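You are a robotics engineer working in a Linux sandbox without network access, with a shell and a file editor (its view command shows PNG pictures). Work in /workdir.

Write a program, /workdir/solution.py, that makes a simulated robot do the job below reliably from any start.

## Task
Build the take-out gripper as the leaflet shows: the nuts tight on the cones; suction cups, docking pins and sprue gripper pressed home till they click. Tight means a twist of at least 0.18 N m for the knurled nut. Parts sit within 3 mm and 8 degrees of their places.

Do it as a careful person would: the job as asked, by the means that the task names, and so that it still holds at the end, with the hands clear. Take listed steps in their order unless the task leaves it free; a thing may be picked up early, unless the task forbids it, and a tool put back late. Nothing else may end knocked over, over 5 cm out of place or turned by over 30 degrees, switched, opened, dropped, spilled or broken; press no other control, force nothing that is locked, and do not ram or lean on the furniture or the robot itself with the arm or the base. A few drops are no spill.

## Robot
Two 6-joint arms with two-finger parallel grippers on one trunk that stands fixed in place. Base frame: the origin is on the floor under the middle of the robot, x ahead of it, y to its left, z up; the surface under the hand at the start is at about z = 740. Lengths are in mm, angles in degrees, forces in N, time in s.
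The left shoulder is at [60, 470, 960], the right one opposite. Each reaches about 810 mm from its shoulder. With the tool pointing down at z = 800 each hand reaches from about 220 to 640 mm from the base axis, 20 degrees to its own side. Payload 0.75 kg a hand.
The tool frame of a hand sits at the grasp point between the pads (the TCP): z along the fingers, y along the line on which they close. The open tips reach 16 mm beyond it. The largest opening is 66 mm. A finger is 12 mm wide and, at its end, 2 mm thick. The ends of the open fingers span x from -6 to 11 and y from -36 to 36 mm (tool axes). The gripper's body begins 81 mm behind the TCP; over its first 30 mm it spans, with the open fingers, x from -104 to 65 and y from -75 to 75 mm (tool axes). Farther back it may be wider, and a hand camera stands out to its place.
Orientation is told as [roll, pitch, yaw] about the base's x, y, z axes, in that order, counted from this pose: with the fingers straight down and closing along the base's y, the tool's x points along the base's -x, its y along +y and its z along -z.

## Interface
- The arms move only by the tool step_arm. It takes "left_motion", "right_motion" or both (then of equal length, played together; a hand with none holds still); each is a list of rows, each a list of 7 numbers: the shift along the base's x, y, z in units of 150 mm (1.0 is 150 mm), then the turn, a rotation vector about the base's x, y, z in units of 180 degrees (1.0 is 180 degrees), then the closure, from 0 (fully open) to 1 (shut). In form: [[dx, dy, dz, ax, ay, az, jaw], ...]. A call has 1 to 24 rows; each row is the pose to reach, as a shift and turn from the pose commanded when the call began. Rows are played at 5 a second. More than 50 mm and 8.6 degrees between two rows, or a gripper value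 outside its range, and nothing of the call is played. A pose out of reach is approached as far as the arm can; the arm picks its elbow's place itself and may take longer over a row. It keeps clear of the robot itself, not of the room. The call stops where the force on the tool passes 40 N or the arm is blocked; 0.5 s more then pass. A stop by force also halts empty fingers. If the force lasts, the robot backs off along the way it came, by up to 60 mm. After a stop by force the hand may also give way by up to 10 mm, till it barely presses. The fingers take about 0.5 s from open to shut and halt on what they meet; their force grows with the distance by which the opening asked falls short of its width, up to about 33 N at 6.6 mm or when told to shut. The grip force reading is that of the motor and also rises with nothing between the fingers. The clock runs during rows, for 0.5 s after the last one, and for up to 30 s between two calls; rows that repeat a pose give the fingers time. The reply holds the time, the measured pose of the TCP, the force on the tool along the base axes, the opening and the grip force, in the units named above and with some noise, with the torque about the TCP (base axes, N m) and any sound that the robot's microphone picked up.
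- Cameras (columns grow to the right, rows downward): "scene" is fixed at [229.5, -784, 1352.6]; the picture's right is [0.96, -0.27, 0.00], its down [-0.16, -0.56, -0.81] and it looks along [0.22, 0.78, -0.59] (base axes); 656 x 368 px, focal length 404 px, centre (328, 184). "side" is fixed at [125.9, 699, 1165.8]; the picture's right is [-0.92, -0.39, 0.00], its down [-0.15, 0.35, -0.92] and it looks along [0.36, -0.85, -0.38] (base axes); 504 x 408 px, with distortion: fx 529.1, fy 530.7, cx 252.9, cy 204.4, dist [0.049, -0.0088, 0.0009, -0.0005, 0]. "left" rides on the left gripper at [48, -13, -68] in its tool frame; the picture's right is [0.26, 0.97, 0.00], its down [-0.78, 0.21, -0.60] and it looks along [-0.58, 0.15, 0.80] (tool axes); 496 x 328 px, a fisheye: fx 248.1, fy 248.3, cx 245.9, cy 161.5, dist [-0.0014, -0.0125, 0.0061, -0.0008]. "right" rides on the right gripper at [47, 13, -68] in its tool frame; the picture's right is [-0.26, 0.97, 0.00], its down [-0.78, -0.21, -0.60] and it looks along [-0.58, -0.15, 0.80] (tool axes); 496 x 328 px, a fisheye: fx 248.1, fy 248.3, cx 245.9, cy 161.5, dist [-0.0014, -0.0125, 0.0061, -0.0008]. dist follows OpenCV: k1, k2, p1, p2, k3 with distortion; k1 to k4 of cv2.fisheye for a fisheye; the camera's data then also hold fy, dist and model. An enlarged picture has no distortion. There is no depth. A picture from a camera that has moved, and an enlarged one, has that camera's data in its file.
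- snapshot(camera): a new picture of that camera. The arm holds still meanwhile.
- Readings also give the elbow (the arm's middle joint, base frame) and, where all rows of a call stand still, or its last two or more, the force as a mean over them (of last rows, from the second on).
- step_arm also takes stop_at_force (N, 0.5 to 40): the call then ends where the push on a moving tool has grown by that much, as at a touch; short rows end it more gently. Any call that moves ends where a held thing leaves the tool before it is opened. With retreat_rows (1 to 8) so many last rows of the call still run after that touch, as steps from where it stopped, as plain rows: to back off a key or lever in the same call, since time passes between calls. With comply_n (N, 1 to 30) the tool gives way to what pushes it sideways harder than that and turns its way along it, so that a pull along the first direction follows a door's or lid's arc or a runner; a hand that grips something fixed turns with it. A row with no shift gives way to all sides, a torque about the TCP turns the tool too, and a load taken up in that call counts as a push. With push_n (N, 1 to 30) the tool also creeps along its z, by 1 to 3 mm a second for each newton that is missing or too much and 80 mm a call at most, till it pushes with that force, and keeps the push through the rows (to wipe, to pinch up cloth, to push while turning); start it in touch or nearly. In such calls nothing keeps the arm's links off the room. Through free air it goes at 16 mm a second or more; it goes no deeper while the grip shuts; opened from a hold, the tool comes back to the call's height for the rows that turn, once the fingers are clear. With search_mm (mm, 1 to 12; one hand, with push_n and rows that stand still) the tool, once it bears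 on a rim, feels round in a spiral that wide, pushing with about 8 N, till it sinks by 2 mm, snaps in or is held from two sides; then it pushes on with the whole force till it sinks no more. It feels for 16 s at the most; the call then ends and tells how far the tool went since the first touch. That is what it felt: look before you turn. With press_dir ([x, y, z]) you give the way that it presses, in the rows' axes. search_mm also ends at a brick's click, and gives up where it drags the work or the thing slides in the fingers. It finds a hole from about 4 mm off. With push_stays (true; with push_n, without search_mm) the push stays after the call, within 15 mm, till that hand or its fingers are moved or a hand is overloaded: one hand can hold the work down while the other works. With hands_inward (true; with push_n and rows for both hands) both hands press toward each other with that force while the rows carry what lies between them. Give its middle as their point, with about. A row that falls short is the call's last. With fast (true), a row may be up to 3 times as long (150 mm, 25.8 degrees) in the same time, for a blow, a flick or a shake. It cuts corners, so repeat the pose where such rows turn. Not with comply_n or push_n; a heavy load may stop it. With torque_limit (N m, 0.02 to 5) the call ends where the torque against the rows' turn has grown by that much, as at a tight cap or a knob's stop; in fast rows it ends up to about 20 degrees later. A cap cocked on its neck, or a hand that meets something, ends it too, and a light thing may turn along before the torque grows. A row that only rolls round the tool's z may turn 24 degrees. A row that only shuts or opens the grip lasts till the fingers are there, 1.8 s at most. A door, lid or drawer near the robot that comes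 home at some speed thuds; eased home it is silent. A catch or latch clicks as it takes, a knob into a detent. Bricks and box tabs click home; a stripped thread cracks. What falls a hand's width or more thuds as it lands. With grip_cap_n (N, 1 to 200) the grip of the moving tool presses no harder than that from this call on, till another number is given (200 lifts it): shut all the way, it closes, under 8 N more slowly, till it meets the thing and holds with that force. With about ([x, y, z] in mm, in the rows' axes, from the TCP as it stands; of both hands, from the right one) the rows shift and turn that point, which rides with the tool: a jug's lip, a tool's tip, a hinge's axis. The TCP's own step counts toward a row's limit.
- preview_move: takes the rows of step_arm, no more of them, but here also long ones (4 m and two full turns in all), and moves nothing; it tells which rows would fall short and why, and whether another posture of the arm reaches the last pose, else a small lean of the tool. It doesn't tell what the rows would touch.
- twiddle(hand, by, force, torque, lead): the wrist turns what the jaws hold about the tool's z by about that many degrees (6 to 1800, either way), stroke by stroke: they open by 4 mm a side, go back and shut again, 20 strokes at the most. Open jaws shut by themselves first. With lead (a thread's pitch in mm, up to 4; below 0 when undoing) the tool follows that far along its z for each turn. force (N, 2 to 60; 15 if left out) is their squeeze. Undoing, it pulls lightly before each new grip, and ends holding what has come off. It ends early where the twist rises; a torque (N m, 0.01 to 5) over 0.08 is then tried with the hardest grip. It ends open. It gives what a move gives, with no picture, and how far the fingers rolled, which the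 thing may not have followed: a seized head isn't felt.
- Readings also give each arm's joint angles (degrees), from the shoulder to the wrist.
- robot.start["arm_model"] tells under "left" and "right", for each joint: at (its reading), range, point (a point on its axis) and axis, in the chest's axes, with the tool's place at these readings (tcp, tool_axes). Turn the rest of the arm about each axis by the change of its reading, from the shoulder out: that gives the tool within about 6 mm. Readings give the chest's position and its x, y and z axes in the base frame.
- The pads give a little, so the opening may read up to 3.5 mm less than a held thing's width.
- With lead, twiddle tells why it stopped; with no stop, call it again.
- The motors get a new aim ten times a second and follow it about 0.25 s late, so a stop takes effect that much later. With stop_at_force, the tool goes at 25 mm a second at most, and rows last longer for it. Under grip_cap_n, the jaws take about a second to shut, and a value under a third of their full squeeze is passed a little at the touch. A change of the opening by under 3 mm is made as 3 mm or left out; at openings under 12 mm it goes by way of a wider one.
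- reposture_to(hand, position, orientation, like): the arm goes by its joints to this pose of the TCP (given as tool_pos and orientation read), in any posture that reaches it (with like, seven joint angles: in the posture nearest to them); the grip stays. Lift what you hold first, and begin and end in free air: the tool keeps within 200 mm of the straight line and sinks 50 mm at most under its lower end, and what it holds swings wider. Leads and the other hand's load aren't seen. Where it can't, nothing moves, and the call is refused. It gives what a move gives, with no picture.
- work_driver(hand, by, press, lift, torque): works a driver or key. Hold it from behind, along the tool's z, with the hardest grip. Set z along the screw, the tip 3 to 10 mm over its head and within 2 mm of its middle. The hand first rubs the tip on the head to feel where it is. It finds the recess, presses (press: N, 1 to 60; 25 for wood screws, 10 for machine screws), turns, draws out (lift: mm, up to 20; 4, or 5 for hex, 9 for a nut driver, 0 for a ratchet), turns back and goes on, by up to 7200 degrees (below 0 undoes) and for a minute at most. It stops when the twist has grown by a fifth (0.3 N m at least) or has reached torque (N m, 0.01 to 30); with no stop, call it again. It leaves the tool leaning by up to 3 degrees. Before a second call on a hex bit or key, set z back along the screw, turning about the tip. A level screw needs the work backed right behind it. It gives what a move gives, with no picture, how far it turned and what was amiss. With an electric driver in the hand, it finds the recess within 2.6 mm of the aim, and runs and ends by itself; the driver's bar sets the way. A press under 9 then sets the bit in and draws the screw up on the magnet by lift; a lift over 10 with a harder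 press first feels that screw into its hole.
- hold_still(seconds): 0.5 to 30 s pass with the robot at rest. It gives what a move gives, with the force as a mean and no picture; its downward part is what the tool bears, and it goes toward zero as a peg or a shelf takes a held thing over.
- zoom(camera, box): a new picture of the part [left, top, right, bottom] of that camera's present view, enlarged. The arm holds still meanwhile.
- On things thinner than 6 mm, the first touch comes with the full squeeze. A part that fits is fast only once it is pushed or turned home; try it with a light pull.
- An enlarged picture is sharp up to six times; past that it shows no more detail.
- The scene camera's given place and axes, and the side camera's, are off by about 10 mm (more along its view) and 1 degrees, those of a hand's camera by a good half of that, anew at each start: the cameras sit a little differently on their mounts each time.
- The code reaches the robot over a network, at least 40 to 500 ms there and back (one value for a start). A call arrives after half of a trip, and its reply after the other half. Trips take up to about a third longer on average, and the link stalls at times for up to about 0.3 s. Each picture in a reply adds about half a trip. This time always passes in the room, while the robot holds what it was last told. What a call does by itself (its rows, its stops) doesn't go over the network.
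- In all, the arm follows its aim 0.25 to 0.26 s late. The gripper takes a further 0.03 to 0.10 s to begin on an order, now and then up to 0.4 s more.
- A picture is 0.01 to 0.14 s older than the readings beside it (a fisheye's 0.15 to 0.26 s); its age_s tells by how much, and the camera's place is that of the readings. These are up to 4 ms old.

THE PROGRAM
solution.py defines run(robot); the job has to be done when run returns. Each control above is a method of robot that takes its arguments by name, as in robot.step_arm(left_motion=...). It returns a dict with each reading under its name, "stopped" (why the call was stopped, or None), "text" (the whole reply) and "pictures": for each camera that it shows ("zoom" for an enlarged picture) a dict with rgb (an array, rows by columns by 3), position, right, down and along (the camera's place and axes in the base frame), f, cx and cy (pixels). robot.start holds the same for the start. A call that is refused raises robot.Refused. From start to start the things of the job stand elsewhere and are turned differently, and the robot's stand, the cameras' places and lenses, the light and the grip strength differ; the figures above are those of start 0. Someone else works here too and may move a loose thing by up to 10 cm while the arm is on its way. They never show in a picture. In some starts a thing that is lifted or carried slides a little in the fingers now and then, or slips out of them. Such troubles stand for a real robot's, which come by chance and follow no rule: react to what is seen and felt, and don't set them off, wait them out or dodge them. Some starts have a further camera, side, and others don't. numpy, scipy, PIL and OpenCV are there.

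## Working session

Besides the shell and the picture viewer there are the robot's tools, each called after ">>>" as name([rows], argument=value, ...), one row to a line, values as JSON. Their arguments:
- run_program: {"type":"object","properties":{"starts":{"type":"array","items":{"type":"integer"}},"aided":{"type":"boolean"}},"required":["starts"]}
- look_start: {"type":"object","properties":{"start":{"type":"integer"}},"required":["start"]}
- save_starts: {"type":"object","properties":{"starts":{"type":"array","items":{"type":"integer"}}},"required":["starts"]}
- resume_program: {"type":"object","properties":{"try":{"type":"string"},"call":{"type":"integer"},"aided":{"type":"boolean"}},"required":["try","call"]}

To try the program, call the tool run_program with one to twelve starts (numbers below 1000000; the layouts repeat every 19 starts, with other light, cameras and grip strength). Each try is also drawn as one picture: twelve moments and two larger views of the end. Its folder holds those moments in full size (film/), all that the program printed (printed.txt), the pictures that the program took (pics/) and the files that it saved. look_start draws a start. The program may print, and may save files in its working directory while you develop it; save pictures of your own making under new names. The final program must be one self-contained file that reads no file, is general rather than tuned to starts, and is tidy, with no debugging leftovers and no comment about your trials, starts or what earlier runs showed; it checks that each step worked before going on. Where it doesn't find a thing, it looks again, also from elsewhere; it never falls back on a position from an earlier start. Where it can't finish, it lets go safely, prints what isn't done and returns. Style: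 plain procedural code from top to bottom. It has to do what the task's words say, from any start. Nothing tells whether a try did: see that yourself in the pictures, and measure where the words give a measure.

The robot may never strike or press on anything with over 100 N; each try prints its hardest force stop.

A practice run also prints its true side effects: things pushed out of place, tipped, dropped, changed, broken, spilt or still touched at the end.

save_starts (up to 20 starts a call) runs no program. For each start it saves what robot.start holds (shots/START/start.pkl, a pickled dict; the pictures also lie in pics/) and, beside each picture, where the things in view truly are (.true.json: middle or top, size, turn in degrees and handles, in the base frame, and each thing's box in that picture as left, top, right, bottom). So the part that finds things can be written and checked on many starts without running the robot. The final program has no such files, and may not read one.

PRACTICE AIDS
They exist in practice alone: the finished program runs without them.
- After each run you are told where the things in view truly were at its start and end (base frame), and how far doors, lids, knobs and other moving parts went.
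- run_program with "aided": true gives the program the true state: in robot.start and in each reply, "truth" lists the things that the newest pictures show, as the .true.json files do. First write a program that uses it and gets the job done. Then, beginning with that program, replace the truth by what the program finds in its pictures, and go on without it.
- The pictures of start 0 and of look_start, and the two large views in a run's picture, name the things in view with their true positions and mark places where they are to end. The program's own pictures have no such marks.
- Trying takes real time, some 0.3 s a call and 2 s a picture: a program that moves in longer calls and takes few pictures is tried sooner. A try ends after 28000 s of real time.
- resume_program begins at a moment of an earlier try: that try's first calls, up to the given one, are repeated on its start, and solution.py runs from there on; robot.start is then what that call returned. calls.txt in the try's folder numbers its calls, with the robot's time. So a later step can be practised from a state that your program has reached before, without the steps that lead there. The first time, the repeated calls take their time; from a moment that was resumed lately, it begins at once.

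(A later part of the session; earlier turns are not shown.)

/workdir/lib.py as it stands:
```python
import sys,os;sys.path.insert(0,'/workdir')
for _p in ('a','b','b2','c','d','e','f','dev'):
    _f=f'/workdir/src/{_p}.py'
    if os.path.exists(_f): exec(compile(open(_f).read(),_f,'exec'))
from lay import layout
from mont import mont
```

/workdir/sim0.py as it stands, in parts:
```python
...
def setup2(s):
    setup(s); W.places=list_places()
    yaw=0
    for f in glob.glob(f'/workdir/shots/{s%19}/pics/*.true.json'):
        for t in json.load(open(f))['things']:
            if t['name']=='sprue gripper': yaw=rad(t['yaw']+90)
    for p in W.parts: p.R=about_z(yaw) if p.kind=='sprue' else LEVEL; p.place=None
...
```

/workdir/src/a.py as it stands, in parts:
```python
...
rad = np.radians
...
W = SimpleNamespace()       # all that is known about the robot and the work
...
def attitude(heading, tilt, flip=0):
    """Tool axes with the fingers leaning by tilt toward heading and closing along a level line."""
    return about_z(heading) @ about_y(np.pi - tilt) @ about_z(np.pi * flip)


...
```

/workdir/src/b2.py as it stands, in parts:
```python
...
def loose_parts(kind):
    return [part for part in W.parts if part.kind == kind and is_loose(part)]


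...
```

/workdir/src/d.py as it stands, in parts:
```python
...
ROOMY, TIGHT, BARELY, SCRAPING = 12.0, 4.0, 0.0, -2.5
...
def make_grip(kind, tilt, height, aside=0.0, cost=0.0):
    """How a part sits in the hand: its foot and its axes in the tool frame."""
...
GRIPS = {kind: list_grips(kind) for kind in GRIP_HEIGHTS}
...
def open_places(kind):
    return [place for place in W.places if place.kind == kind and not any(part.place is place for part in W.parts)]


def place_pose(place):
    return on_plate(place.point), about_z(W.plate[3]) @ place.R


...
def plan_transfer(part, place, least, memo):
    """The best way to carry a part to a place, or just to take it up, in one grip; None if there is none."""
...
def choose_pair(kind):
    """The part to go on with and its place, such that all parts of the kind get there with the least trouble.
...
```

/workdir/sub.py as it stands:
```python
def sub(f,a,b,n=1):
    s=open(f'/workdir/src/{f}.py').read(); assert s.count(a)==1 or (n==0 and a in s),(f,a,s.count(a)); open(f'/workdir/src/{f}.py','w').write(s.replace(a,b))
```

```bash
cd /workdir; cat sh.sh; grep -n "CHECKPOINT" runs/022_start95/log.txt; . ./sh.sh; show 022_start95 1150 1330 'creep|steer' | cut -c1-220 | head -120
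```

```text
show () 
{ 
    awk -v a=$2 -v b=$3 '$1>=a && $1<=b' runs/$1/log.txt | grep -v -E "${4:-zzzz}" | sed -E 's/ +/ /g; s/\(([-0-9.]+)\)/\1/g' | cut -c1-${W:-175}
}
28:  47     98 CHECKPOINT survey
173: 231    407 CHECKPOINT cone
510: 806   1386 CHECKPOINT nut
563: 859   1462 CHECKPOINT sprue
821:1143   1846 CHECKPOINT cup
1043:1388   2160 CHECKPOINT pin
1154 1862 down err [-0.8 -0.5 -1.5] F [ 0.3 -0.4 1.4] Tz -0.08 gap 27.9
1155 1863 shut err [-0.6 -0.6 -1.4] F [-0.6 -0.7 4.4] Tz -0.1 gap 14.9
1158 1866 inhand pin [ 1.8 -0. 52.6] (([0.3, 0.7, 0.2]), ([-0.1, 0.3, 0. ]), 0.82, 104) None
1160 1870 plate 79 89 [1.1 0.4 1.1] [-0.2 0.4 0.2]
1160 1870 inhand pin [ 2.1 0.7 52.9] (([ 0.1, -0.1, -0.4]), ([ 0.1, -0.4, -0. ]), 0.8, 107) None
1168 1878 aimed [ 0.2 0.1 11.6]
1169 1879 entering 11.2 err [ 0.4 0.2 11.7] [-1.9, -1.2, -0.8] 1.5
1170 1882 entering 11.1 err [ 0.7 0.2 11.6] [-1.2, -1.3, -1.4] 2.5
1171 1884 entering 10.8 err [ 2.3 0.7 11.2] [1.3, 2.3, -0.1] 3.5
1172 1887 entering 10.6 err [-0.8 -0.8 11.1] [-4.0, -2.4, -1.2] 4.5
1173 1890 entering 9.5 err [ 0.4 -0.3 10. ] [-2.7, -1.6, -0.4] 0
1174 1890 shot side
1178 1894 plate 82 93 [1.2 0.5 1.5] [-0.3 0.5 0.1]
1178 1894 inhand pin [ 2.2 0.6 52.4] (([ 0.1, -0. , -0.2]), ([ 0.1, -0.2, 0. ]), 0.78, 104) None
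1181 1898 aimed [-0.2 0.3 4.3]
1184 1901 entering -2.4 err [-0.1 -0.6 -1.7] [-1.1, -1.4, 3.0] 1.5
1185 1903 entering -3.8 err [ 0.3 0.1 -3.1] [-2.8, -2.6, 3.0] 2.5
1188 1906 sunk -6.6 err [ 2.1 1.4 -6. ] [-1.3, -2.3, 8.2]
1189 1908 push 4 -7.0 [-2.2 -1.5] err None F [ 0. -1.4 10.1] Tz 0.02 gap 14.9
1190 1909 push 8 -7.9 [-2.4 -1.3] err None F [ 4.2 1.5 13.7] Tz 0.03 gap 14.9
1191 1909 !! ['heard: snap'] None
1191 1910 push 12 -12.1 [-0.1 0.2] err None F [ 4.9 1.9 15.4] Tz 0.03 gap 14.9
1196 1916 in place pin (([0.6, 1.1, 2.7]), 0.89, 130, 0.63) ('TRUE', [456.0, -159.0, 819.0], -105.0, 2)
1196 1916 confirm 1.0 0.61
1196 1916 plan pin [ 318.8 -138.7 745. ] [0. 0. 1.] [ 0. 100. -13.] left score -3.3 shift None z [ 0.1 -0.4 -0.9] (([ 0., 100., -13.]), ([0., 0., 1.]))
1201 1928 inspect pin [ 319. -138.7 745. ] (([-0., 0., 0.]), 0.8, 1.6, 1.0, 0.84, 0.06) ('TRUE', [320.0, -140.0, 786.0], -90.0, 0)
1209 1939 down err [ 0.6 -0.4 0.3] F [-0.3 0.8 1.3] Tz -0.01 gap 27.7
1210 1940 shut err [ 0.4 -0.6 0.1] F [ 0.2 -1. 2.4] Tz 0.01 gap 14.9
1213 1943 inhand pin [-20. 0. 48.5] (([ 2. , 0.1, -1.7]), ([-0.5, 0.3, -0.2]), 0.87, 102) None
1216 1950 no plate (58, 60)
1216 1950 inhand pin [-18. 0.1 46.9] (([-6.7, 2.2, -3.9]), ([-1.4, -6.2, -0.9]), 0.96, 113) None
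1219 1954 aimed [-0.1 0. 3.8]
1222 1957 entering 1.1 err [ 0.6 -0.2 1.1] [-0.3, 0.8, 2.8] 1.5
1223 1960 entering 1.2 err [ 1.7 -1.4 1.2] [3.1, -2.4, 8.0] 2.5
1224 1962 entering 1.2 err [ 0.4 -0.2 1.2] [-2.8, 2.9, 2.9] 3.5
1225 1965 entering 1.3 err [ 1.3 -1.7 1.3] [-2.6, 2.4, 4.4] 4.5
1226 1968 entering 1.2 err [ 1. -1.8 1.2] [-0.1, -0.4, 4.8] 0
1227 1968 shot side
1231 1972 no plate (56, 58)
1231 1972 inhand pin [-24.7 2.3 43. ] (([-1.3, 0.9, -1.4]), ([-0.3, -1.3, -0.3]), 0.98, 113) None
1237 1978 aimed [ 0.6 -0.2 1.8]
1239 1980 entering 1.2 err [ 0.7 -0.1 1.2] [-0.1, -0.3, 1.3] 1.5
1240 1983 entering 1.5 err [ 2.3 -0.8 1.5] [-0.1, 0.0, 2.5] 2.5
1241 1986 entering 1.4 err [-0.1 -0.6 1.4] [-0.6, 0.0, 3.9] 3.5
1242 1988 entering 1.3 err [ 1.7 -1.3 1.3] [-0.4, -1.6, 3.2] 4.5
1243 1991 entering 1.1 err [ 0.5 -1.2 1.1] [-0.9, 0.9, 4.2] 0
1244 1991 shot side
1248 1995 no plate (53, 61)
1248 1995 inhand pin [-26. 3.2 41.5] (([-0.9, 0.4, -0.4]), ([-0.2, -0.7, -0.1]), 0.98, 114) None
1254 2001 aimed [-0.2 0.1 2.6]
1255 2002 entering 2.7 err [ 0.7 -0.3 2.7] [-2.3, 1.4, 0.9] 1.5
1256 2005 entering 0.9 err [0.8 0. 0.9] [-4.2, 3.8, 0.1] 2.5
1257 2008 entering 0.8 err [ 0.9 -2.2 0.8] [1.4, -2.1, 2.8] 3.5
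1258 2010 entering 0.9 err [ 1.7 -2.4 0.9] [-0.7, -1.0, 2.4] 4.5
1259 2013 entering 0.8 err [ 1.4 -0. 0.8] [-0.5, -1.1, 2.8] 0
1260 2013 shot side
1264 2017 no plate (54, 59)
1264 2017 inhand pin [-26.9 3.5 41.1] (([-2.8, -0.2, 0. ]), ([ 0.2, -0.8, 0.1]), 0.95, 110) None
1272 2025 aimed [ 1.3 -0.4 2.6]
1274 2027 entering 2.4 err [ 0.6 -0.2 2.4] [-0.5, 0.5, -1.2] 1.5
1275 2030 entering 1.0 err [-1.2 -0.5 1. ] [2.6, -0.6, 4.3] 2.5
1276 2033 entering 0.3 err [-0.6 -1.2 0.3] [-3.9, 3.8, 1.6] 3.5
1277 2036 entering 0.3 err [ 0.2 -2.2 0.3] [-2.2, 0.9, 3.1] 4.5
1278 2038 entering -0.7 err [ 0.6 -2.6 -0.7] [2.3, -2.2, 3.1] 0
1279 2038 shot side
1283 2042 no plate (50, 59)
1283 2042 inhand pin [-29.8 3.3 41.1] (([-7.9, 0.1, -2.7]), ([ 0.2, -3.1, 0.1]), 0.88, 99) None
1285 2045 no plate (57, 59)
1285 2045 inhand pin [-37.7 3.4 38.4] (([-0.4, -0.7, -1.1]), ([ 0.5, -0.9, 0.4]), 0.83, 99) None
1292 2053 aimed [ 0.6 -0.1 3.2]
1295 2056 entering -3.8 err [-1.9 0.3 -3.8] [-3.1, 2.1, 1.0] 1.5
1298 2059 sunk -4.1 err [ 0.2 -0.9 -4.1] [-4.4, 4.4, 7.8]
1299 2059 shot side
1303 2063 no plate (59, 61)
1303 2063 inhand pin [-38.1 2.7 37.3] (([ 1. , -0.2, -0.3]), ([-0.2, 0.6, -0.1]), 0.82, 99) None
1307 2067 aimed [0.4 0.4 2.4]
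1311 2071 entering -2.6 err [ 0.2 -1.5 -2.6] [-4.4, 3.2, 3.3] 1.5
1312 2074 entering -2.9 err [ 2.1 -3. -2.9] [0.6, 0.7, 5.8] 2.5
1313 2076 entering -3.9 err [ 2.9 -0.9 -3.9] [0.1, -0.3, 3.2] 3.5
1316 2080 sunk -4.0 err [ 2.7 -1. -4. ] [-3.1, 3.5, 8.3]
1317 2080 shot side
1319 2082 TROUBLE the pin would not go into its place
1323 2089 plate 62 71 [ 0.3 -0.1 0.7] [ 0.1 -0.1 -0. ]
1323 2089 inhand pin [-37.1 2.5 37. ] (([1.3, 0.2, 2.4]), ([-0.2, 4.5, -0. ]), 0.6, 71) None
1323 2089 INHAND other [-5.7 -0.3 -1.6] [ 0.5 -1.9 0.4] 0.87 ('TRUE', [450.0, 29.0, 854.0], -134.0, 26)
1327 2094 aimed [0.6 0. 4.2]
```

```bash
cd /workdir; grep -h "plan pin" runs/022_*/log.txt runs/020_*/log.txt | cut -c1-220 | head -70; cat sim2.py; cat off.py
```

```text
1703   2773 plan pin [419.4   6.  745. ] [-0.  0.  1.] [  0. 100. -13.] left score -0.6 shift None z [ 0.1 -0.1 -1. ] (([  0., 100., -13.]), ([0., 0., 1.]))
1747   2829 plan pin [419.6 -52.8 745. ] [-0.  0.  1.] [   0. -100.  -13.] right score -3.3 shift None z [ 0.4 -0.4 -0.8] (([   0., -100.,  -13.]), ([0., 0., 1.]))
1032   1816 plan pin [226.3 -95.7 745. ] [0. 0. 1.] [   0. -100.  -13.] right score -0.3 shift None z [-0. -0. -1.] (([   0., -100.,  -13.]), ([0., 0., 1.]))
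1072   1878 plan pin [ 226.5 -155.5  745. ] [ 0. -0.  1.] [  0. 100. -13.] right score -2.4 shift None z [-0.2  0.1 -1. ] (([  0., 100., -13.]), ([0., 0., 1.]))
1127   2024 plan pin [ 366.2 -147.8  745. ] [0. 0. 1.] [   0. -100.  -13.] right score -0.7 shift None z [-0. -0. -1.] (([   0., -100.,  -13.]), ([0., 0., 1.]))
1180   2095 plan pin [364.8 -88.4 745. ] [-0.  0.  1.] [  0. 100. -13.] left score -2.1 shift None z [ 0.1 -0.2 -1. ] (([  0., 100., -13.]), ([0., 0., 1.]))
1071   1810 plan pin [ 325.4 -249.3  745. ] [ 0. -0.  1.] [   0. -100.  -13.] right score -0.0 shift None z [-0.  0. -1.] (([   0., -100.,  -13.]), ([0., 0., 1.]))
1231   2033 plan pin [ 325.2 -188.5  745. ] [0. 0. 1.] [  0. 100. -13.] right score -1.2 shift None z [ 0.1  0.2 -1. ] (([  0., 100., -13.]), ([0., 0., 1.]))
1186   1982 plan pin [319.6 -37.8 745. ] [0. 0. 1.] [  0. 100. -13.] left score -0.5 shift None z [-0. -0. -1.] (([  0., 100., -13.]), ([0., 0., 1.]))
1230   2058 plan pin [320.3 -97.3 745. ] [-0.  0.  1.] [   0. -100.  -13.] right score -0.7 shift None z [ 0. -0. -1.] (([   0., -100.,  -13.]), ([0., 0., 1.]))
1487   2629 plan pin [ 419.7 -150.8  745. ] [-0. -0.  1.] [   0. -100.  -13.] right score -1.1 shift None z [ 0.2  0.2 -1. ] (([   0., -100.,  -13.]), ([0., 0., 1.]))
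1527   2683 plan pin [420.1 -91.2 745. ] [0. 0. 1.] [  0. 100. -13.] left score -3.2 shift None z [ 0.1 -0.5 -0.8] (([  0., 100., -13.]), ([0., 0., 1.]))
1143   1846 plan pin [ 319.1 -198.   745. ] [ 0. -0.  1.] [   0. -100.  -13.] right score -0.0 shift None z [-0.  0. -1.] (([   0., -100.,  -13.]), ([0., 0., 1.]))
1196   1916 plan pin [ 318.8 -138.7  745. ] [0. 0. 1.] [  0. 100. -13.] left score -3.3 shift None z [ 0.1 -0.4 -0.9] (([  0., 100., -13.]), ([0., 0., 1.]))
 934   1423 plan pin [272.3  -0.3 745. ] [0. 0. 1.] [   0. -100.  -13.] left score -0.0 shift None z [-0. -0. -1.] (([   0., -100.,  -13.]), ([0., 0., 1.]))
 970   1466 plan pin [272.6  59.2 745. ] [0. 0. 1.] [  0. 100. -13.] left score -0.1 shift None z [-0. -0. -1.] (([  0., 100., -13.]), ([0., 0., 1.]))
1096   1976 plan pin [ 370.3 -195.9  745. ] [0. 0. 1.] [   0. -100.  -13.] right score -0.0 shift None z [-0. -0. -1.] (([   0., -100.,  -13.]), ([0., 0., 1.]))
1166   2079 plan pin [ 370.5 -134.8  745. ] [0. 0. 1.] [  0. 100. -13.] left score -3.6 shift None z [ 0.1 -0.5 -0.8] (([  0., 100., -13.]), ([0., 0., 1.]))
exec(open('/workdir/sim0.py').read().split("if __name__")[0])
def job(s):
    setup2(s); out=[]; t0=time.time()
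    for p in W.parts: p.setbacks=0
    for kind in ('cone','nut','sprue'):
        for a,b in zip(loose_parts(kind),open_places(kind)): a.place=b; a.foot,a.R=place_pose(b)
    kind='cup'
    while open_places(kind):
        a,b=choose_pair(kind); rel=(a.foot-W.plate[:3])[:2].round()
        try: m=plan_move(a,b)
        except Trouble:
            out.append(f'FAIL {rel}'); a.place=b; a.foot,a.R=place_pose(a.place); continue
        R=m.R
        if m.shift is not None:
            out.append(f'[slide {rel} {m.hand[0]} room {m.room:.1f} by {m.shift[:2].round()}]'); a.foot=a.foot+m.shift; continue
        r=clearance(placed(hand_points(OPENING[kind]),m.p,m.R),[a],FINGER_ENDS)
        if m.place.final: a.place=m.place
        out.append(('' if m.place.final else 'relay')+f'({m.hand[0]} r{min(r,20):.0f} t{np.degrees(np.arcsin(R[2,0])):.0f}'+(f' {rel})' if r<6 else ')'))
        a.foot,a.R=place_pose(m.place)
    return ' '.join([str(s),str(W.plate[:2])]+out+['%.0fs'%(time.time()-t0)])
if __name__=='__main__':
    from multiprocessing import Pool
    with Pool(2) as P:
        for l in P.map(job,[int(a) for a in sys.argv[1:]] or range(19),1): print(l)
exec(open('/workdir/lib.py').read())
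import glob,json
def load(run): return pickle.load(open(f'/workdir/runs/{run}/log.pkl','rb'))
def view_of(L,n):
    e=next(e for e in L if e['n']>=n); vars(W).update(pickle.loads(e['state'])); W.sightings=[]; W.truth=e["truth"]; W.robot=SimpleNamespace(truth=e["truth"],n=e["n"])
    v=make_view(e['hand'],dict(e['picture'],rgb=cv2.imdecode(e['picture']['rgb'],1))); v.n=e['n']; return v
def bgr(v,g=1.): return (255*(v.rgb[...,::-1]/255.)**g).astype(np.uint8).copy()
```

```bash
cd /workdir; cat sim0.py; cat build.py; cat ed2.py; cat lib.py | head -20
```

```text
exec(open('/workdir/hard.py').read().split("def about_x")[0])
import itertools
def setup2(s):
    setup(s); W.places=list_places()
    yaw=0
    for f in glob.glob(f'/workdir/shots/{s%19}/pics/*.true.json'):
        for t in json.load(open(f))['things']:
            if t['name']=='sprue gripper': yaw=rad(t['yaw']+90)
    for p in W.parts: p.R=about_z(yaw) if p.kind=='sprue' else LEVEL; p.place=None
if __name__=='__main__':
  for s in range(19):
    setup2(s); out=[]; t0=time.time()
    for kind in ('cone','nut','sprue','cup','pin'):
        while open_places(kind):
            parts,places,memo=loose_parts(kind),open_places(kind),{}
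            M=[[plan_transfer(a,b,TIGHT,memo) for b in places] for a in parts]
            perm=max(itertools.permutations(range(len(parts))),key=lambda pm:sum(M[i][j].score if M[i][j] else -25 for i,j in enumerate(pm)))
            C=[M[i][j] for i,j in enumerate(perm) if M[i][j]]
            if C: m=max(C,key=lambda m:m.score); a,b=m.part,m.place; out.append('%s%d/%.0f'%(m.hand[0],round(np.degrees(np.arcsin(m.grip.R[2,0]))),-m.score))
            else:
                a,b=parts[0],places[perm[0]]
                pk=[h[0] for h in HANDS if any(rate_taking(h,g,a,TIGHT).max()>NEVER for g in GRIPS[kind])]; pt=[h[0] for h in HANDS if any(rate_putting(h,g,b,TIGHT).max()>NEVER for g in GRIPS[kind])]
                out.append(f"[{kind} take {''.join(pk) or '-'} put {''.join(pt) or '-'}]")
            a.place=b; a.foot,a.R=place_pose(b)
        out.append('|')
    print(s,*out,'%.0fs'%(time.time()-t0),flush=True)
import sys,zlib,base64
parts=[a for a in sys.argv[1:] if not a.endswith('.pkl')]
s=''.join(open(f'/workdir/src/{p}.py').read() for p in parts)
for a in sys.argv[1:]:
    if a.endswith('.pkl'): s+='\nBLOB=%r\n'%base64.b64encode(zlib.compress(open(a,'rb').read()))
open('/workdir/solution.py','w').write(s)
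from sub import sub
def edit(f):
    global s,F
    F=f; s=open(f'src/{f}.py').read()
def between(a,b,new):
    global s
    i=s.index(a); j=s.index(b,i) if b else len(s); s=s[:i]+new+s[j:]
def rep(a,b):
    global s
    assert s.count(a)==1,(a,s.count(a)); s=s.replace(a,b)
def save(): open(f'src/{F}.py','w').write(s)
if __name__=='__main__':
  edit('a')
  rep('arm.command, arm.push, arm.way = arm.q.copy(), 0.0, np.zeros(6)','arm.command, arm.push = arm.q.copy(), 0.0')
  rep('arm.push, arm.way = push, np.where(way, way, arm.way)','arm.push = push')
  rep('grip=None, way=np.zeros(6), ','grip=None, ')
  between('def nudge(','def order_opening','''def levers(hand, point):
    """How a point of the tool moves with each joint."""
    q = W.arm[hand].q
    p, R, axes, pivots = chain(hand, q + joint_errors(hand, q))
    return np.cross(axes, p + R @ point - pivots).T


def fine_step(hand, point, shift):
    """Turns of shoulder and wrist that shift a point of the tool; friction holds the other joints still."""
    J = levers(hand, point) * (0, 1, 0, 1, 1, 0)
    return np.linalg.solve(J.T @ J + 100 * np.eye(6), J.T @ shift)


def aim(hand, point, goal, tolerance):
    """Set the wrist so that the shoulder alone will lower a point of the tool onto a goal.

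    The wrist sticks and jumps in small moves, so each correction is made with the same run-up.
    """
    arm = W.arm[hand]
    for attempt in range(6):
        J, step = levers(hand, point), fine_step(hand, point, goal - tool_point(hand, point)) * WRIST
        log('      aim %.1f' % norm(J[:2] @ step), goal - tool_point(hand, point))  #D
        if norm(J[:2] @ step) < tolerance * (1 + attempt / 5):
            return
        if attempt == 0:
            run_up = rad(1.0) * WRIST * np.where(J[2] < 0, -1, 1)
        command = step + (arm.command if attempt else np.where(WRIST, arm.q + arm.friction[:, 0], arm.command))
        play_commands(hand, [command + run_up] * 2 + [command], 1)


def nudge(hand, point, shift, push=0.0):
    """Shift a point of the tool a little, and add to its downward push; the shoulder never turns back."""
    arm, step = W.arm[hand], fine_step(hand, point, shift)
    step[1] = max(step[1], 0.0)
    play_commands(hand, [arm.command + step + push * give_under_push(hand, arm.q)], 2 if push else 1)


def creep(hand, point, goal, stride=4.0, force=5.0):
    """Lower a point of the tool to a goal step by step; False if something holds it up with about this force."""
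    behind = 0.0
    for _ in range(25):
        miss = goal - tool_point(hand, point)
        if miss[2] > -0.7:
            break
        drop = min(-miss[2] + 0.3, stride)
        nudge(hand, point, np.r_[0.7 * miss[:2], -drop])
        sunk = goal[2] - miss[2] - tool_point(hand, point)[2]
        log('      creep', miss, '%.1f' % sunk, np.degrees(W.arm[hand].command - W.arm[hand].q) * 10)  #D
        behind = 0.0 if sunk > 0.6 * drop else behind + drop - sunk
        if behind * 1000 * STIFFNESS[1] / levers(hand, point)[2, 1] ** 2 > force:
            return False
    return True


def relax(hand):
    """Command the joints to where they are, so that the tool presses on nothing."""
    arm = W.arm[hand]
    arm.push = 0.0
    play_commands(hand, [arm.q + arm.friction[:, 0]], 1)


''')
  rep('FULL_OPENING = 66.0\n','WRIST = np.array([0, 0, 0, 1, 1, 0])      # the joints that swing the tool\nFULL_OPENING = 66.0\n')
  save()
  edit('e')
  between('def close_in(','def come_down','''def close_in(hand, p, R, point, start=8.0):
    """Bring a point of the tool down to where a pose has it, the last stretch slowly; tells whether it got there."""
    glide(hand, p + start * UP, R, step=6)
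    if norm((tool_point(hand, point) - p - R @ point)[:2]) > 3:
        glide(hand, p + (start + 5) * UP, R)
        glide(hand, p + start * UP, R, step=2)
    return creep(hand, point, p + R @ point)


''')
  rep('close_in(hand, p, R, FINGERTIP, 1.0)','close_in(hand, p, R, FINGERTIP, 12.0)')
  rep('''    close_in(hand, plan.p + 6 * UP, plan.R, plan.corner, 0.7, 6.0)
''','''    bore = plan.p + plan.R @ plan.corner
    close_in(hand, plan.p + 8 * UP, plan.R, plan.corner, 6.0)
    aim(hand, plan.corner, bore + 2 * UP, 0.7)
''')
  rep('creep(hand, plan.corner, plan.p + plan.R @ plan.corner, patience=3.0)','''nudge(hand, plan.corner, bore + 2 * UP - tool_point(hand, plan.corner))
    creep(hand, plan.corner, bore, force=2.5)''')
  between('def press_home(','def let_go(','''def press_home(hand, point, floor, hardest):
    """Push straight down, harder and harder, till there is a click or a point of the tool has sunk to a floor point."""
    before = tool_point(hand, point)
    for _ in range(0, hardest, 4):
        here = tool_point(hand, point)
        if W.clicked or here[2] < floor[2]:
            break
        nudge(hand, point, np.r_[0.5 * (floor - here)[:2], min(here[2] - before[2], 0.0)], push=4.0)
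        before = here
        say(f'push {_ + 4} {tool_point(hand, point)[2] - W.plate[2]:.1f} {(floor - tool_point(hand, point))[:2]}', hand)  #D
    relax(hand)


def lead_in(hand, place, mouth):
    """Lower the held part onto its stud or into its hole; tells whether it has entered."""
    kind, foot = place.kind, W.arm[hand].grip.foot
    depth = min(ENTRY[kind] - place.point[2] + 1, 8 if kind in ("cone", "nut") else 14)
    W.clicked = False
    aim(hand, foot, mouth - 0.5 * UP, 0.6 if kind in ("cone", "nut") else 0.3)
    nudge(hand, foot, mouth - UP - tool_point(hand, foot))
    log('   aimed', tool_point(hand, foot) - mouth, np.degrees(turn_vector(W.arm[hand].held.R @ about_z(-np.arctan2(W.arm[hand].held.R[1, 0], W.arm[hand].held.R[0, 0])))))  #D
    creep(hand, foot, mouth - depth * UP, stride=3.0)
    log(f'   entering {foot_height(hand):.1f} err', tool_point(hand, foot) - mouth, W.reply[hand + '_contact_force'])  #D
    if foot_height(hand) > ENTRY[kind] - 3.5:
        nudge(hand, foot, 0 * UP, push=3.0)
        log(f'   nudge {foot_height(hand):.1f} err', tool_point(hand, foot) - mouth, W.reply[hand + '_contact_force'])  #D
    return W.clicked or foot_height(hand) < ENTRY[kind] - 3.5


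def lead_home(hand, place, pose_at):
    """Take a part that has entered all the way down; tells whether it can be let go there."""
    kind, foot = place.kind, W.arm[hand].grip.foot
    if kind in ("cone", "nut"):
        end = THREAD_START if kind == "nut" else HOME[kind]
        glide(hand, *pose_at(end + 8), step=5, free=False)
        glide(hand, *pose_at(end - 1), step=3, free=False, rest=1)
        if foot_height(hand) > end + 1.5:
            nudge(hand, foot, 0 * UP, push=5.0)
        relax(hand)
        say(f'lowered {foot_height(hand):.1f}', hand, pose_at(end)[0])  #D
        return foot_height(hand) < end + 4
    p, R = pose_at(HOME[kind] - 3)
    press_home(hand, foot, p + R @ foot, 20 * place.final)
    return W.clicked or not place.final or (kind != "sprue" and foot_height(hand) < HOME[kind] + 5)


def press_on_top(part):
    """Push a part that sits in its place home with the shut fingertips."""
    hand, R = part.left_by
    top = place_pose(part.place)[0] + BULK[part.kind][1] * UP
    edge = FINGERTIP - (5.5 * np.clip(R[2, 0] / 0.2, -1, 1), 0, 0)
    p, W.clicked = top - R @ edge, False
    use(hand)
    order_opening(hand, 0)
    travel(hand, *lifted(hand, p, R, 30))
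    close_in(hand, p + 12 * UP, R, edge, 5.0)
    aim(hand, edge, top + 3 * UP, 0.7)
    creep(hand, edge, top - 10 * UP)
    press_home(hand, edge, top - 12 * UP, 24)
    rise(hand, 30)
    part.setbacks += 1
    height = None if W.clicked else height_in_place(look(hand), part)
    part.tight = W.clicked or (part.setbacks > 2 and height is not None and height < HOME[part.kind] + 1)
    if not part.tight:
        raise Trouble(f"a {part.kind} would not click home")


''')
  rep('''    part.place = place if place.final else None
    set_opening(hand, OPENING[part.kind])
    p, R = true_pose(hand)
''','''    set_opening(hand, OPENING[part.kind])
    p, R = true_pose(hand)
    if place.final:
        part.place, part.left_by, part.setbacks = place, (hand, R), 0
        part.tight = part.kind == "cone" or (part.kind != "nut" and W.clicked)
''')
  rep('''    close_in(hand, *pose_at(place.point[2] + 4), foot, 2.0, 6.0)
    creep(hand, foot, np.r_[0, 0, TABLE_Z - 2], stride=1.5, patience=2.5)
''','''    close_in(hand, *pose_at(place.point[2] + 3), foot)
    creep(hand, foot, np.r_[tool_point(hand, foot)[:2], TABLE_Z - 2], stride=1.5, force=2.5)
''')
  between('''        close_in(hand, *pose_at(entry + 2)''','''        shot(arm.held''','''        close_in(hand, *pose_at(entry + 5), arm.grip.foot, 7.0)
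        p, R = pose_at(entry)
        if lead_in(hand, place, p + R @ arm.grip.foot) and lead_home(hand, place, pose_at):
            return let_go(hand, place)
''')
  save()
  edit('f')
  between('def slack_nuts','def run(','''def slack_parts(kind):
    return [part for part in W.parts if part.kind == kind and part.place and not part.tight]


def work_on(kind):
    if not slack_parts(kind):
        advance(kind)
    elif kind == "nut":
        tighten(slack_parts(kind)[0])
    else:
        press_on_top(slack_parts(kind)[0])


def assemble():
    if 'BLOB' not in globals():  #D
        survey()  #D
    checkpoint('survey')  #D
    for kind in ("cone", "nut", "sprue", "cup", "pin"):
        if ONLY and kind not in ONLY: continue  #D
        persist(lambda: work_on(kind), lambda: not open_places(kind) and not slack_parts(kind), 10)
        checkpoint(kind)  #D


''')
  rep('''        if part.place:
            height_in_place(look(plan.hand), part)
    part.setbacks -= 1
''','''        if part.place:
            height_in_place(look(plan.hand), part)
    part.setbacks = max(part.setbacks - 1, 0)
''')
  save()
import sys,os;sys.path.insert(0,'/workdir')
for _p in ('a','b','b2','c','d','e','f','dev'):
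    _f=f'/workdir/src/{_p}.py'
    if os.path.exists(_f): exec(compile(open(_f).read(),_f,'exec'))
from lay import layout
from mont import mont
```

```bash
cd /workdir; for r in runs/02[0-2]_* runs/01[6-9]_*; do grep -A1 -E "in place (pin|sprue|cup|cone)" $r/log.txt | grep -E "in place|confirm" | sed -E 's/ +/ /g' | paste - - | grep confirm | sed "s#^#$(basename $r) #"; done > /tmp/conf.txt; for k in pin sprue; do echo $k; grep "in place $k" /tmp/conf.txt | sed -E "s/\('TRUE', //" | cut -c1-150 | head -50; done; for k in cup cone; do echo $k; grep "in place $k" /tmp/conf.txt | awk '{print $NF}' | sort -n | head -12 | tr '\n' ' '; done
```

```text
pin
020_start104 1166 2079 in place pin (([-0.2, 0.2, 0.4]), (0.87), (127), (0.59)) [505.0, -160.0, 818.0], -93.0, 0)	1166 2079 confirm 1.0 0.59
020_start104 1220 2181 in place pin (([-0.3, -2.1, 1.6]), (1.0), (48), (0.79)) [505.0, 38.0, 819.0], -156.0, 3)	1220 2181 confirm 1.0 0.72
022_start102 1747 2829 in place pin (([ 0.4, -0.2, 0.3]), (0.92), (134), (0.59)) [555.0, 190.0, 819.0], -68.0, 1)	1747 2829 confirm 1.0 0.59
022_start102 1802 2915 in place pin (([-2.3, 1. , 1.6]), (1.0), (48), (0.75)) [554.0, -9.0, 819.0], 8.0, 2)	1802 2915 confirm 1.0 0.68
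022_start105 1072 1878 in place pin (([0.2, 0.9, 1.8]), (0.85), (123), (0.67)) [355.0, -109.0, 819.0], 132.0, 1)	1072 1878 confirm 1.0 0.65
022_start105 1134 1974 in place pin (([0.3, 0.3, 0.3]), (0.99), (143), (0.74)) [355.0, 90.0, 818.0], 154.0, 0)	1134 1974 confirm 1.0 0.74
022_start106 1180 2095 in place pin (([0.6, 0.9, 3.9]), (0.8), (116), (0.59)) [506.0, -109.0, 819.0], -104.0, 2)	1180 2095 confirm 1.0 0.56
022_start106 1279 2235 in place pin (([ 1. , -0. , -2.9]), (0.77), (112), (0.66)) [504.0, 90.0, 819.0], -73.0, 1)	1279 2235 confirm 1.0 0.63
022_start108 1231 2033 in place pin (([0.5, 1.2, 5. ]), (0.79), (115), (0.63)) [457.0, -209.0, 819.0], -117.0, 3)	1231 2033 confirm 1.0 0.59
022_start108 1298 2130 in place pin (([1.3, 0.8, 2.9]), (0.88), (126), (0.71)) [456.0, -9.0, 819.0], -118.0, 3)	1298 2130 confirm 1.0 0.66
022_start109 1230 2058 in place pin (([0.6, 0.1, 0.4]), (0.94), (135), (0.65)) [455.0, 140.0, 819.0], -72.0, 0)	1230 2058 confirm 1.0 0.64
022_start109 1267 2113 in place pin (([0.3, 0.5, 1.8]), (0.89), (128), (0.59)) [455.0, -60.0, 819.0], -134.0, 1)	1267 2113 confirm 1.0 0.59
022_start110 1527 2683 in place pin (([ 0. , -0. , -0.3]), (0.81), (118), (0.75)) [555.0, -110.0, 819.0], -85.0, 0)	1527 2683 confirm 1.0 0.75
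022_start95 1196 1916 in place pin (([0.6, 1.1, 2.7]), (0.89), (130), (0.63)) [456.0, -159.0, 819.0], -105.0, 2)	1196 1916 confirm 1.0 0.61
022_start95 1341 2109 in place pin (([-0.5, 0.2, 1.2]), (0.27), (34), (0.25)) [458.0, 30.0, 798.0], -32.0, 90)	1341 2109 confirm 1.0 0.28
022_start97  970 1466 in place pin (([ 0.1, -0.7, 1.6]), (0.94), (135), (0.61)) [405.0, 40.0, 819.0], -67.0, 1)	 970 1466 confirm 1.0 0.59
022_start97 1003 1507 in place pin (([ 1.3, -0.3, 4.8]), (0.83), (119), (0.66)) [407.0, 239.0, 819.0], -63.0, 3)	1003 1507 confirm 1.0 0.62
019_start78  568 981 in place pin (([ 0.4, -0.6, 1.6]), (0.93), (136), (0.58)) [405.0, 39.0, 819.0], -63.0, 1)	 568 981 confirm 1.0 0.56
019_start78  648 1102 in place pin (([ 1. , 0. , -1.3]), (0.84), (107), (0.58)) [405.0, 240.0, 819.0], 116.0, 0)	 648 1102 confirm 1.0 0.57
sprue
020_start104  877 1667 in place sprue (([ 0.4, 0.8, -2.5]), (0.9), (97), (0.62)) [505.0, -60.0, 818.0], -90.0, 0)	 877 1667 confirm 1.0 0.6
022_start100  863 1556 in place sprue (([ 0.6, 0.5, -1.8]), (0.82), (89), (0.61)) [455.0, -10.0, 818.0], 90.0, 0)	 863 1556 confirm 1.0 0.59
022_start102 1284 2067 in place sprue (([ 0.1, 0. , -1.6]), (0.94), (101), (0.62)) [555.0, 90.0, 818.0], 89.0, 0)	1284 2067 confirm 1.0 0.6
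022_start105  729 1343 in place sprue (([ 0.2, 0.4, -1.1]), (0.84), (91), (0.68)) [355.0, -10.0, 818.0], 93.0, 0)	 729 1343 confirm 1.0 0.67
022_start106  873 1658 in place sprue (([-0.4, -0.3, -1.7]), (0.81), (87), (0.61)) [505.0, -10.0, 818.0], 89.0, 0)	 873 1658 confirm 1.0 0.6
022_start108  767 1382 in place sprue (([ 0.7, 0.6, -2.1]), (0.81), (87), (0.64)) [455.0, -110.0, 818.0], 90.0, 0)	 767 1382 confirm 1.0 0.62
022_start109  942 1639 in place sprue (([ 0.5, 0.2, -2.1]), (0.9), (97), (0.61)) [455.0, 40.0, 818.0], 88.0, 0)	 942 1639 confirm 1.0 0.6
022_start110 1183 2130 in place sprue (([ 1. , 0.3, -0.7]), (0.89), (96), (0.76)) [555.0, -10.0, 818.0], -90.0, 0)	1183 2130 confirm 1.0 0.74
022_start111  972 1778 in place sprue (([ 0.2, 0.1, -0.5]), (0.93), (100), (0.64)) [505.0, 40.0, 818.0], 90.0, 0)	 972 1778 confirm 1.0 0.64
022_start112  958 1987 in place sprue (([-0.1, 0.1, -0.8]), (0.79), (85), (0.62)) [405.0, -10.0, 818.0], 90.0, 0)	 958 1987 confirm 1.0 0.61
022_start95  859 1462 in place sprue (([-0. , -0.1, -0.8]), (0.8), (86), (0.6)) [455.0, -60.0, 818.0], 89.0, 0)	 859 1462 confirm 1.0 0.6
022_start97  739 1140 in place sprue (([ 0.1, -0.4, -0.8]), (0.9), (97), (0.6)) [405.0, 140.0, 818.0], -93.0, 0)	 739 1140 confirm 1.0 0.6
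018_start35  137 313 in place sprue (([0. , 0.2, 0. ]), (0.94), (101), (0.66)) [505.0, 40.0, 818.0], 91.0, 0)	 137 313 confirm 1.0 0.66
019_start78  142 268 in place sprue (([ 0.9, -0.2, -2.2]), (0.78), (84), (0.61)) [405.0, 140.0, 818.0], 87.0, 0)	 142 268 confirm 1.0 0.59
019_start80  220 442 in place sprue (([ 0.9, -0.1, -2.1]), (0.48), (52), (0.59)) [455.0, -60.0, 818.0], 89.0, 0)	 220 442 confirm 1.0 0.58
cup
0.8 0.85 0.86 0.86 0.87 0.87 0.87 0.87 0.88 0.89 0.89 0.89 cone
0.8 0.81 0.9 0.9 0.9 0.91 0.91 0.91 0.91 0.91 0.91 0.91 grep: runs/021_start16/log.txt: No such file or directory
```

```bash
cd /workdir; cat > sim9.py <<'EOF'
exec(open('/workdir/sim0.py').read().split("if __name__")[0])
RACK_OFFSET, RACK_HALF = np.array([-135.0, -155.0, -41.0]), np.array([21.0, 101.0, 9.0])
ALL=GRIPS['pin']
def job(s):
  out=[str(s)]
  for lim in (50,16,9):
    GRIPS['pin']=[g for g in ALL if np.degrees(np.arcsin(-g.R[0,2]))<lim]
    setup2(s); t0=time.time()
    for p in W.parts: p.setbacks=0
    for kind in ('cone','nut','sprue','cup'):
        for a,b in zip(loose_parts(kind),open_places(kind)): a.place=b; a.foot,a.R=place_pose(b)
    kind='pin'
    while open_places(kind):
        a,b=choose_pair(kind); rel=(a.foot-W.plate[:3])[:2].round()
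        m=plan_transfer(a,b,TIGHT,{})
        out.append(f'({m.hand[0]} s{m.score:.1f} t{np.degrees(np.arcsin(-m.R[2,0])):.0f})' if m else 'NONE')
        a.place=b; a.foot,a.R=place_pose(b)
    out.append('|')
  return ' '.join(out+[str(W.plate[:2])])
if __name__=='__main__':
    g=make_grip('pin',rad(25),48); print(g.foot, g.R[0,2], g.R[2,0], attitude(0,rad(25))[2,0])
    from multiprocessing import Pool
    with Pool(2) as P:
        for l in P.map(job,[int(a) for a in sys.argv[1:]] or range(19),1): print(l)
EOF
python3 sim9.py
```

```text
[22.9  0.  49.5] -0.4226182617406995 0.4226182617406995 -0.4226182617406995
0 (r s-0.0 t0) (r s-3.2 t-21) | (r s-0.0 t0) (r s-3.2 t-21) | (r s-0.0 t0) (r s-3.2 t-21) | [455. -60.]
1 (l s-0.0 t0) (l s-0.0 t0) | (l s-0.0 t0) (l s-0.0 t0) | (l s-0.0 t0) (l s-0.0 t0) | [405. 140.]
2 (l s-0.0 t0) (l s-0.0 t0) | (l s-0.0 t0) (l s-0.0 t0) | (l s-0.0 t0) (l s-0.0 t0) | [405. 140.]
3 (r s-0.0 t0) (l s-3.7 t-39) | (r s-0.0 t0) (l s-3.7 t-39) | (r s-0.0 t0) (l s-3.7 t-39) | [505. -60.]
4 (r s-0.0 t0) (r s-3.2 t-21) | (r s-0.0 t0) (r s-3.2 t-21) | (r s-0.0 t0) (r s-3.2 t-21) | [455. -60.]
5 (r s-0.0 t0) (l s-1.2 t15) | (r s-0.0 t0) (l s-1.2 t15) | (r s-0.0 t0) (l s-2.1 t-15) | [455. -10.]
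6 (r s-0.6 t0) (r s-0.6 t0) | (r s-0.6 t0) (r s-0.6 t0) | (r s-0.6 t0) (r s-0.6 t0) | [ 355. -110.]
7 (l s-0.6 t8) (r s-3.5 t-33) | (l s-0.6 t8) (r s-3.5 t-33) | (l s-0.6 t8) (r s-3.5 t-33) | [555.  90.]
8 (r s-0.0 t0) (r s-1.5 t8) | (r s-0.0 t0) (r s-1.5 t8) | (r s-0.0 t0) (r s-1.5 t8) | [ 455. -110.]
9 (r s-0.0 t0) (l s-3.7 t-39) | (r s-0.0 t0) (l s-3.7 t-39) | (r s-0.0 t0) (l s-3.7 t-39) | [505. -60.]
10 (r s-0.6 t0) (l s-1.4 t0) | (r s-0.6 t0) (l s-1.4 t0) | (r s-0.6 t0) (l s-1.4 t0) | [355. -10.]
11 (r s-0.7 t0) (l s-2.7 t-27) | (r s-0.7 t0) (l s-2.7 t-27) | (r s-0.7 t0) (l s-2.7 t-27) | [505. -10.]
12 (r s-0.0 t0) (r s-1.5 t15) | (r s-0.0 t0) (r s-1.5 t15) | (r s-0.0 t0) (r s-1.9 t-15) | [405. -60.]
13 (r s-0.0 t0) (r s-1.5 t8) | (r s-0.0 t0) (r s-1.5 t8) | (r s-0.0 t0) (r s-1.5 t8) | [ 455. -110.]
14 (l s-0.6 t0) (r s-0.6 t0) | (l s-0.6 t0) (r s-0.6 t0) | (l s-0.6 t0) (r s-0.6 t0) | [455.  40.]
15 (r s-1.1 t15) (l s-3.2 t-33) | (r s-1.1 t15) (l s-3.2 t-33) | (r s-1.8 t8) (l s-3.2 t-33) | [555. -10.]
16 (l s-0.9 t8) (r s-1.5 t8) | (l s-0.9 t8) (r s-1.5 t8) | (l s-0.9 t8) (r s-1.5 t8) | [505.  40.]
17 (r s-0.0 t0) (l s-1.2 t8) | (r s-0.0 t0) (l s-1.2 t8) | (r s-0.0 t0) (l s-1.2 t8) | [405. -10.]
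18 (l s-0.9 t8) (r s-1.5 t8) | (l s-0.9 t8) (r s-1.5 t8) | (l s-0.9 t8) (r s-1.5 t8) | [505.  40.]
```

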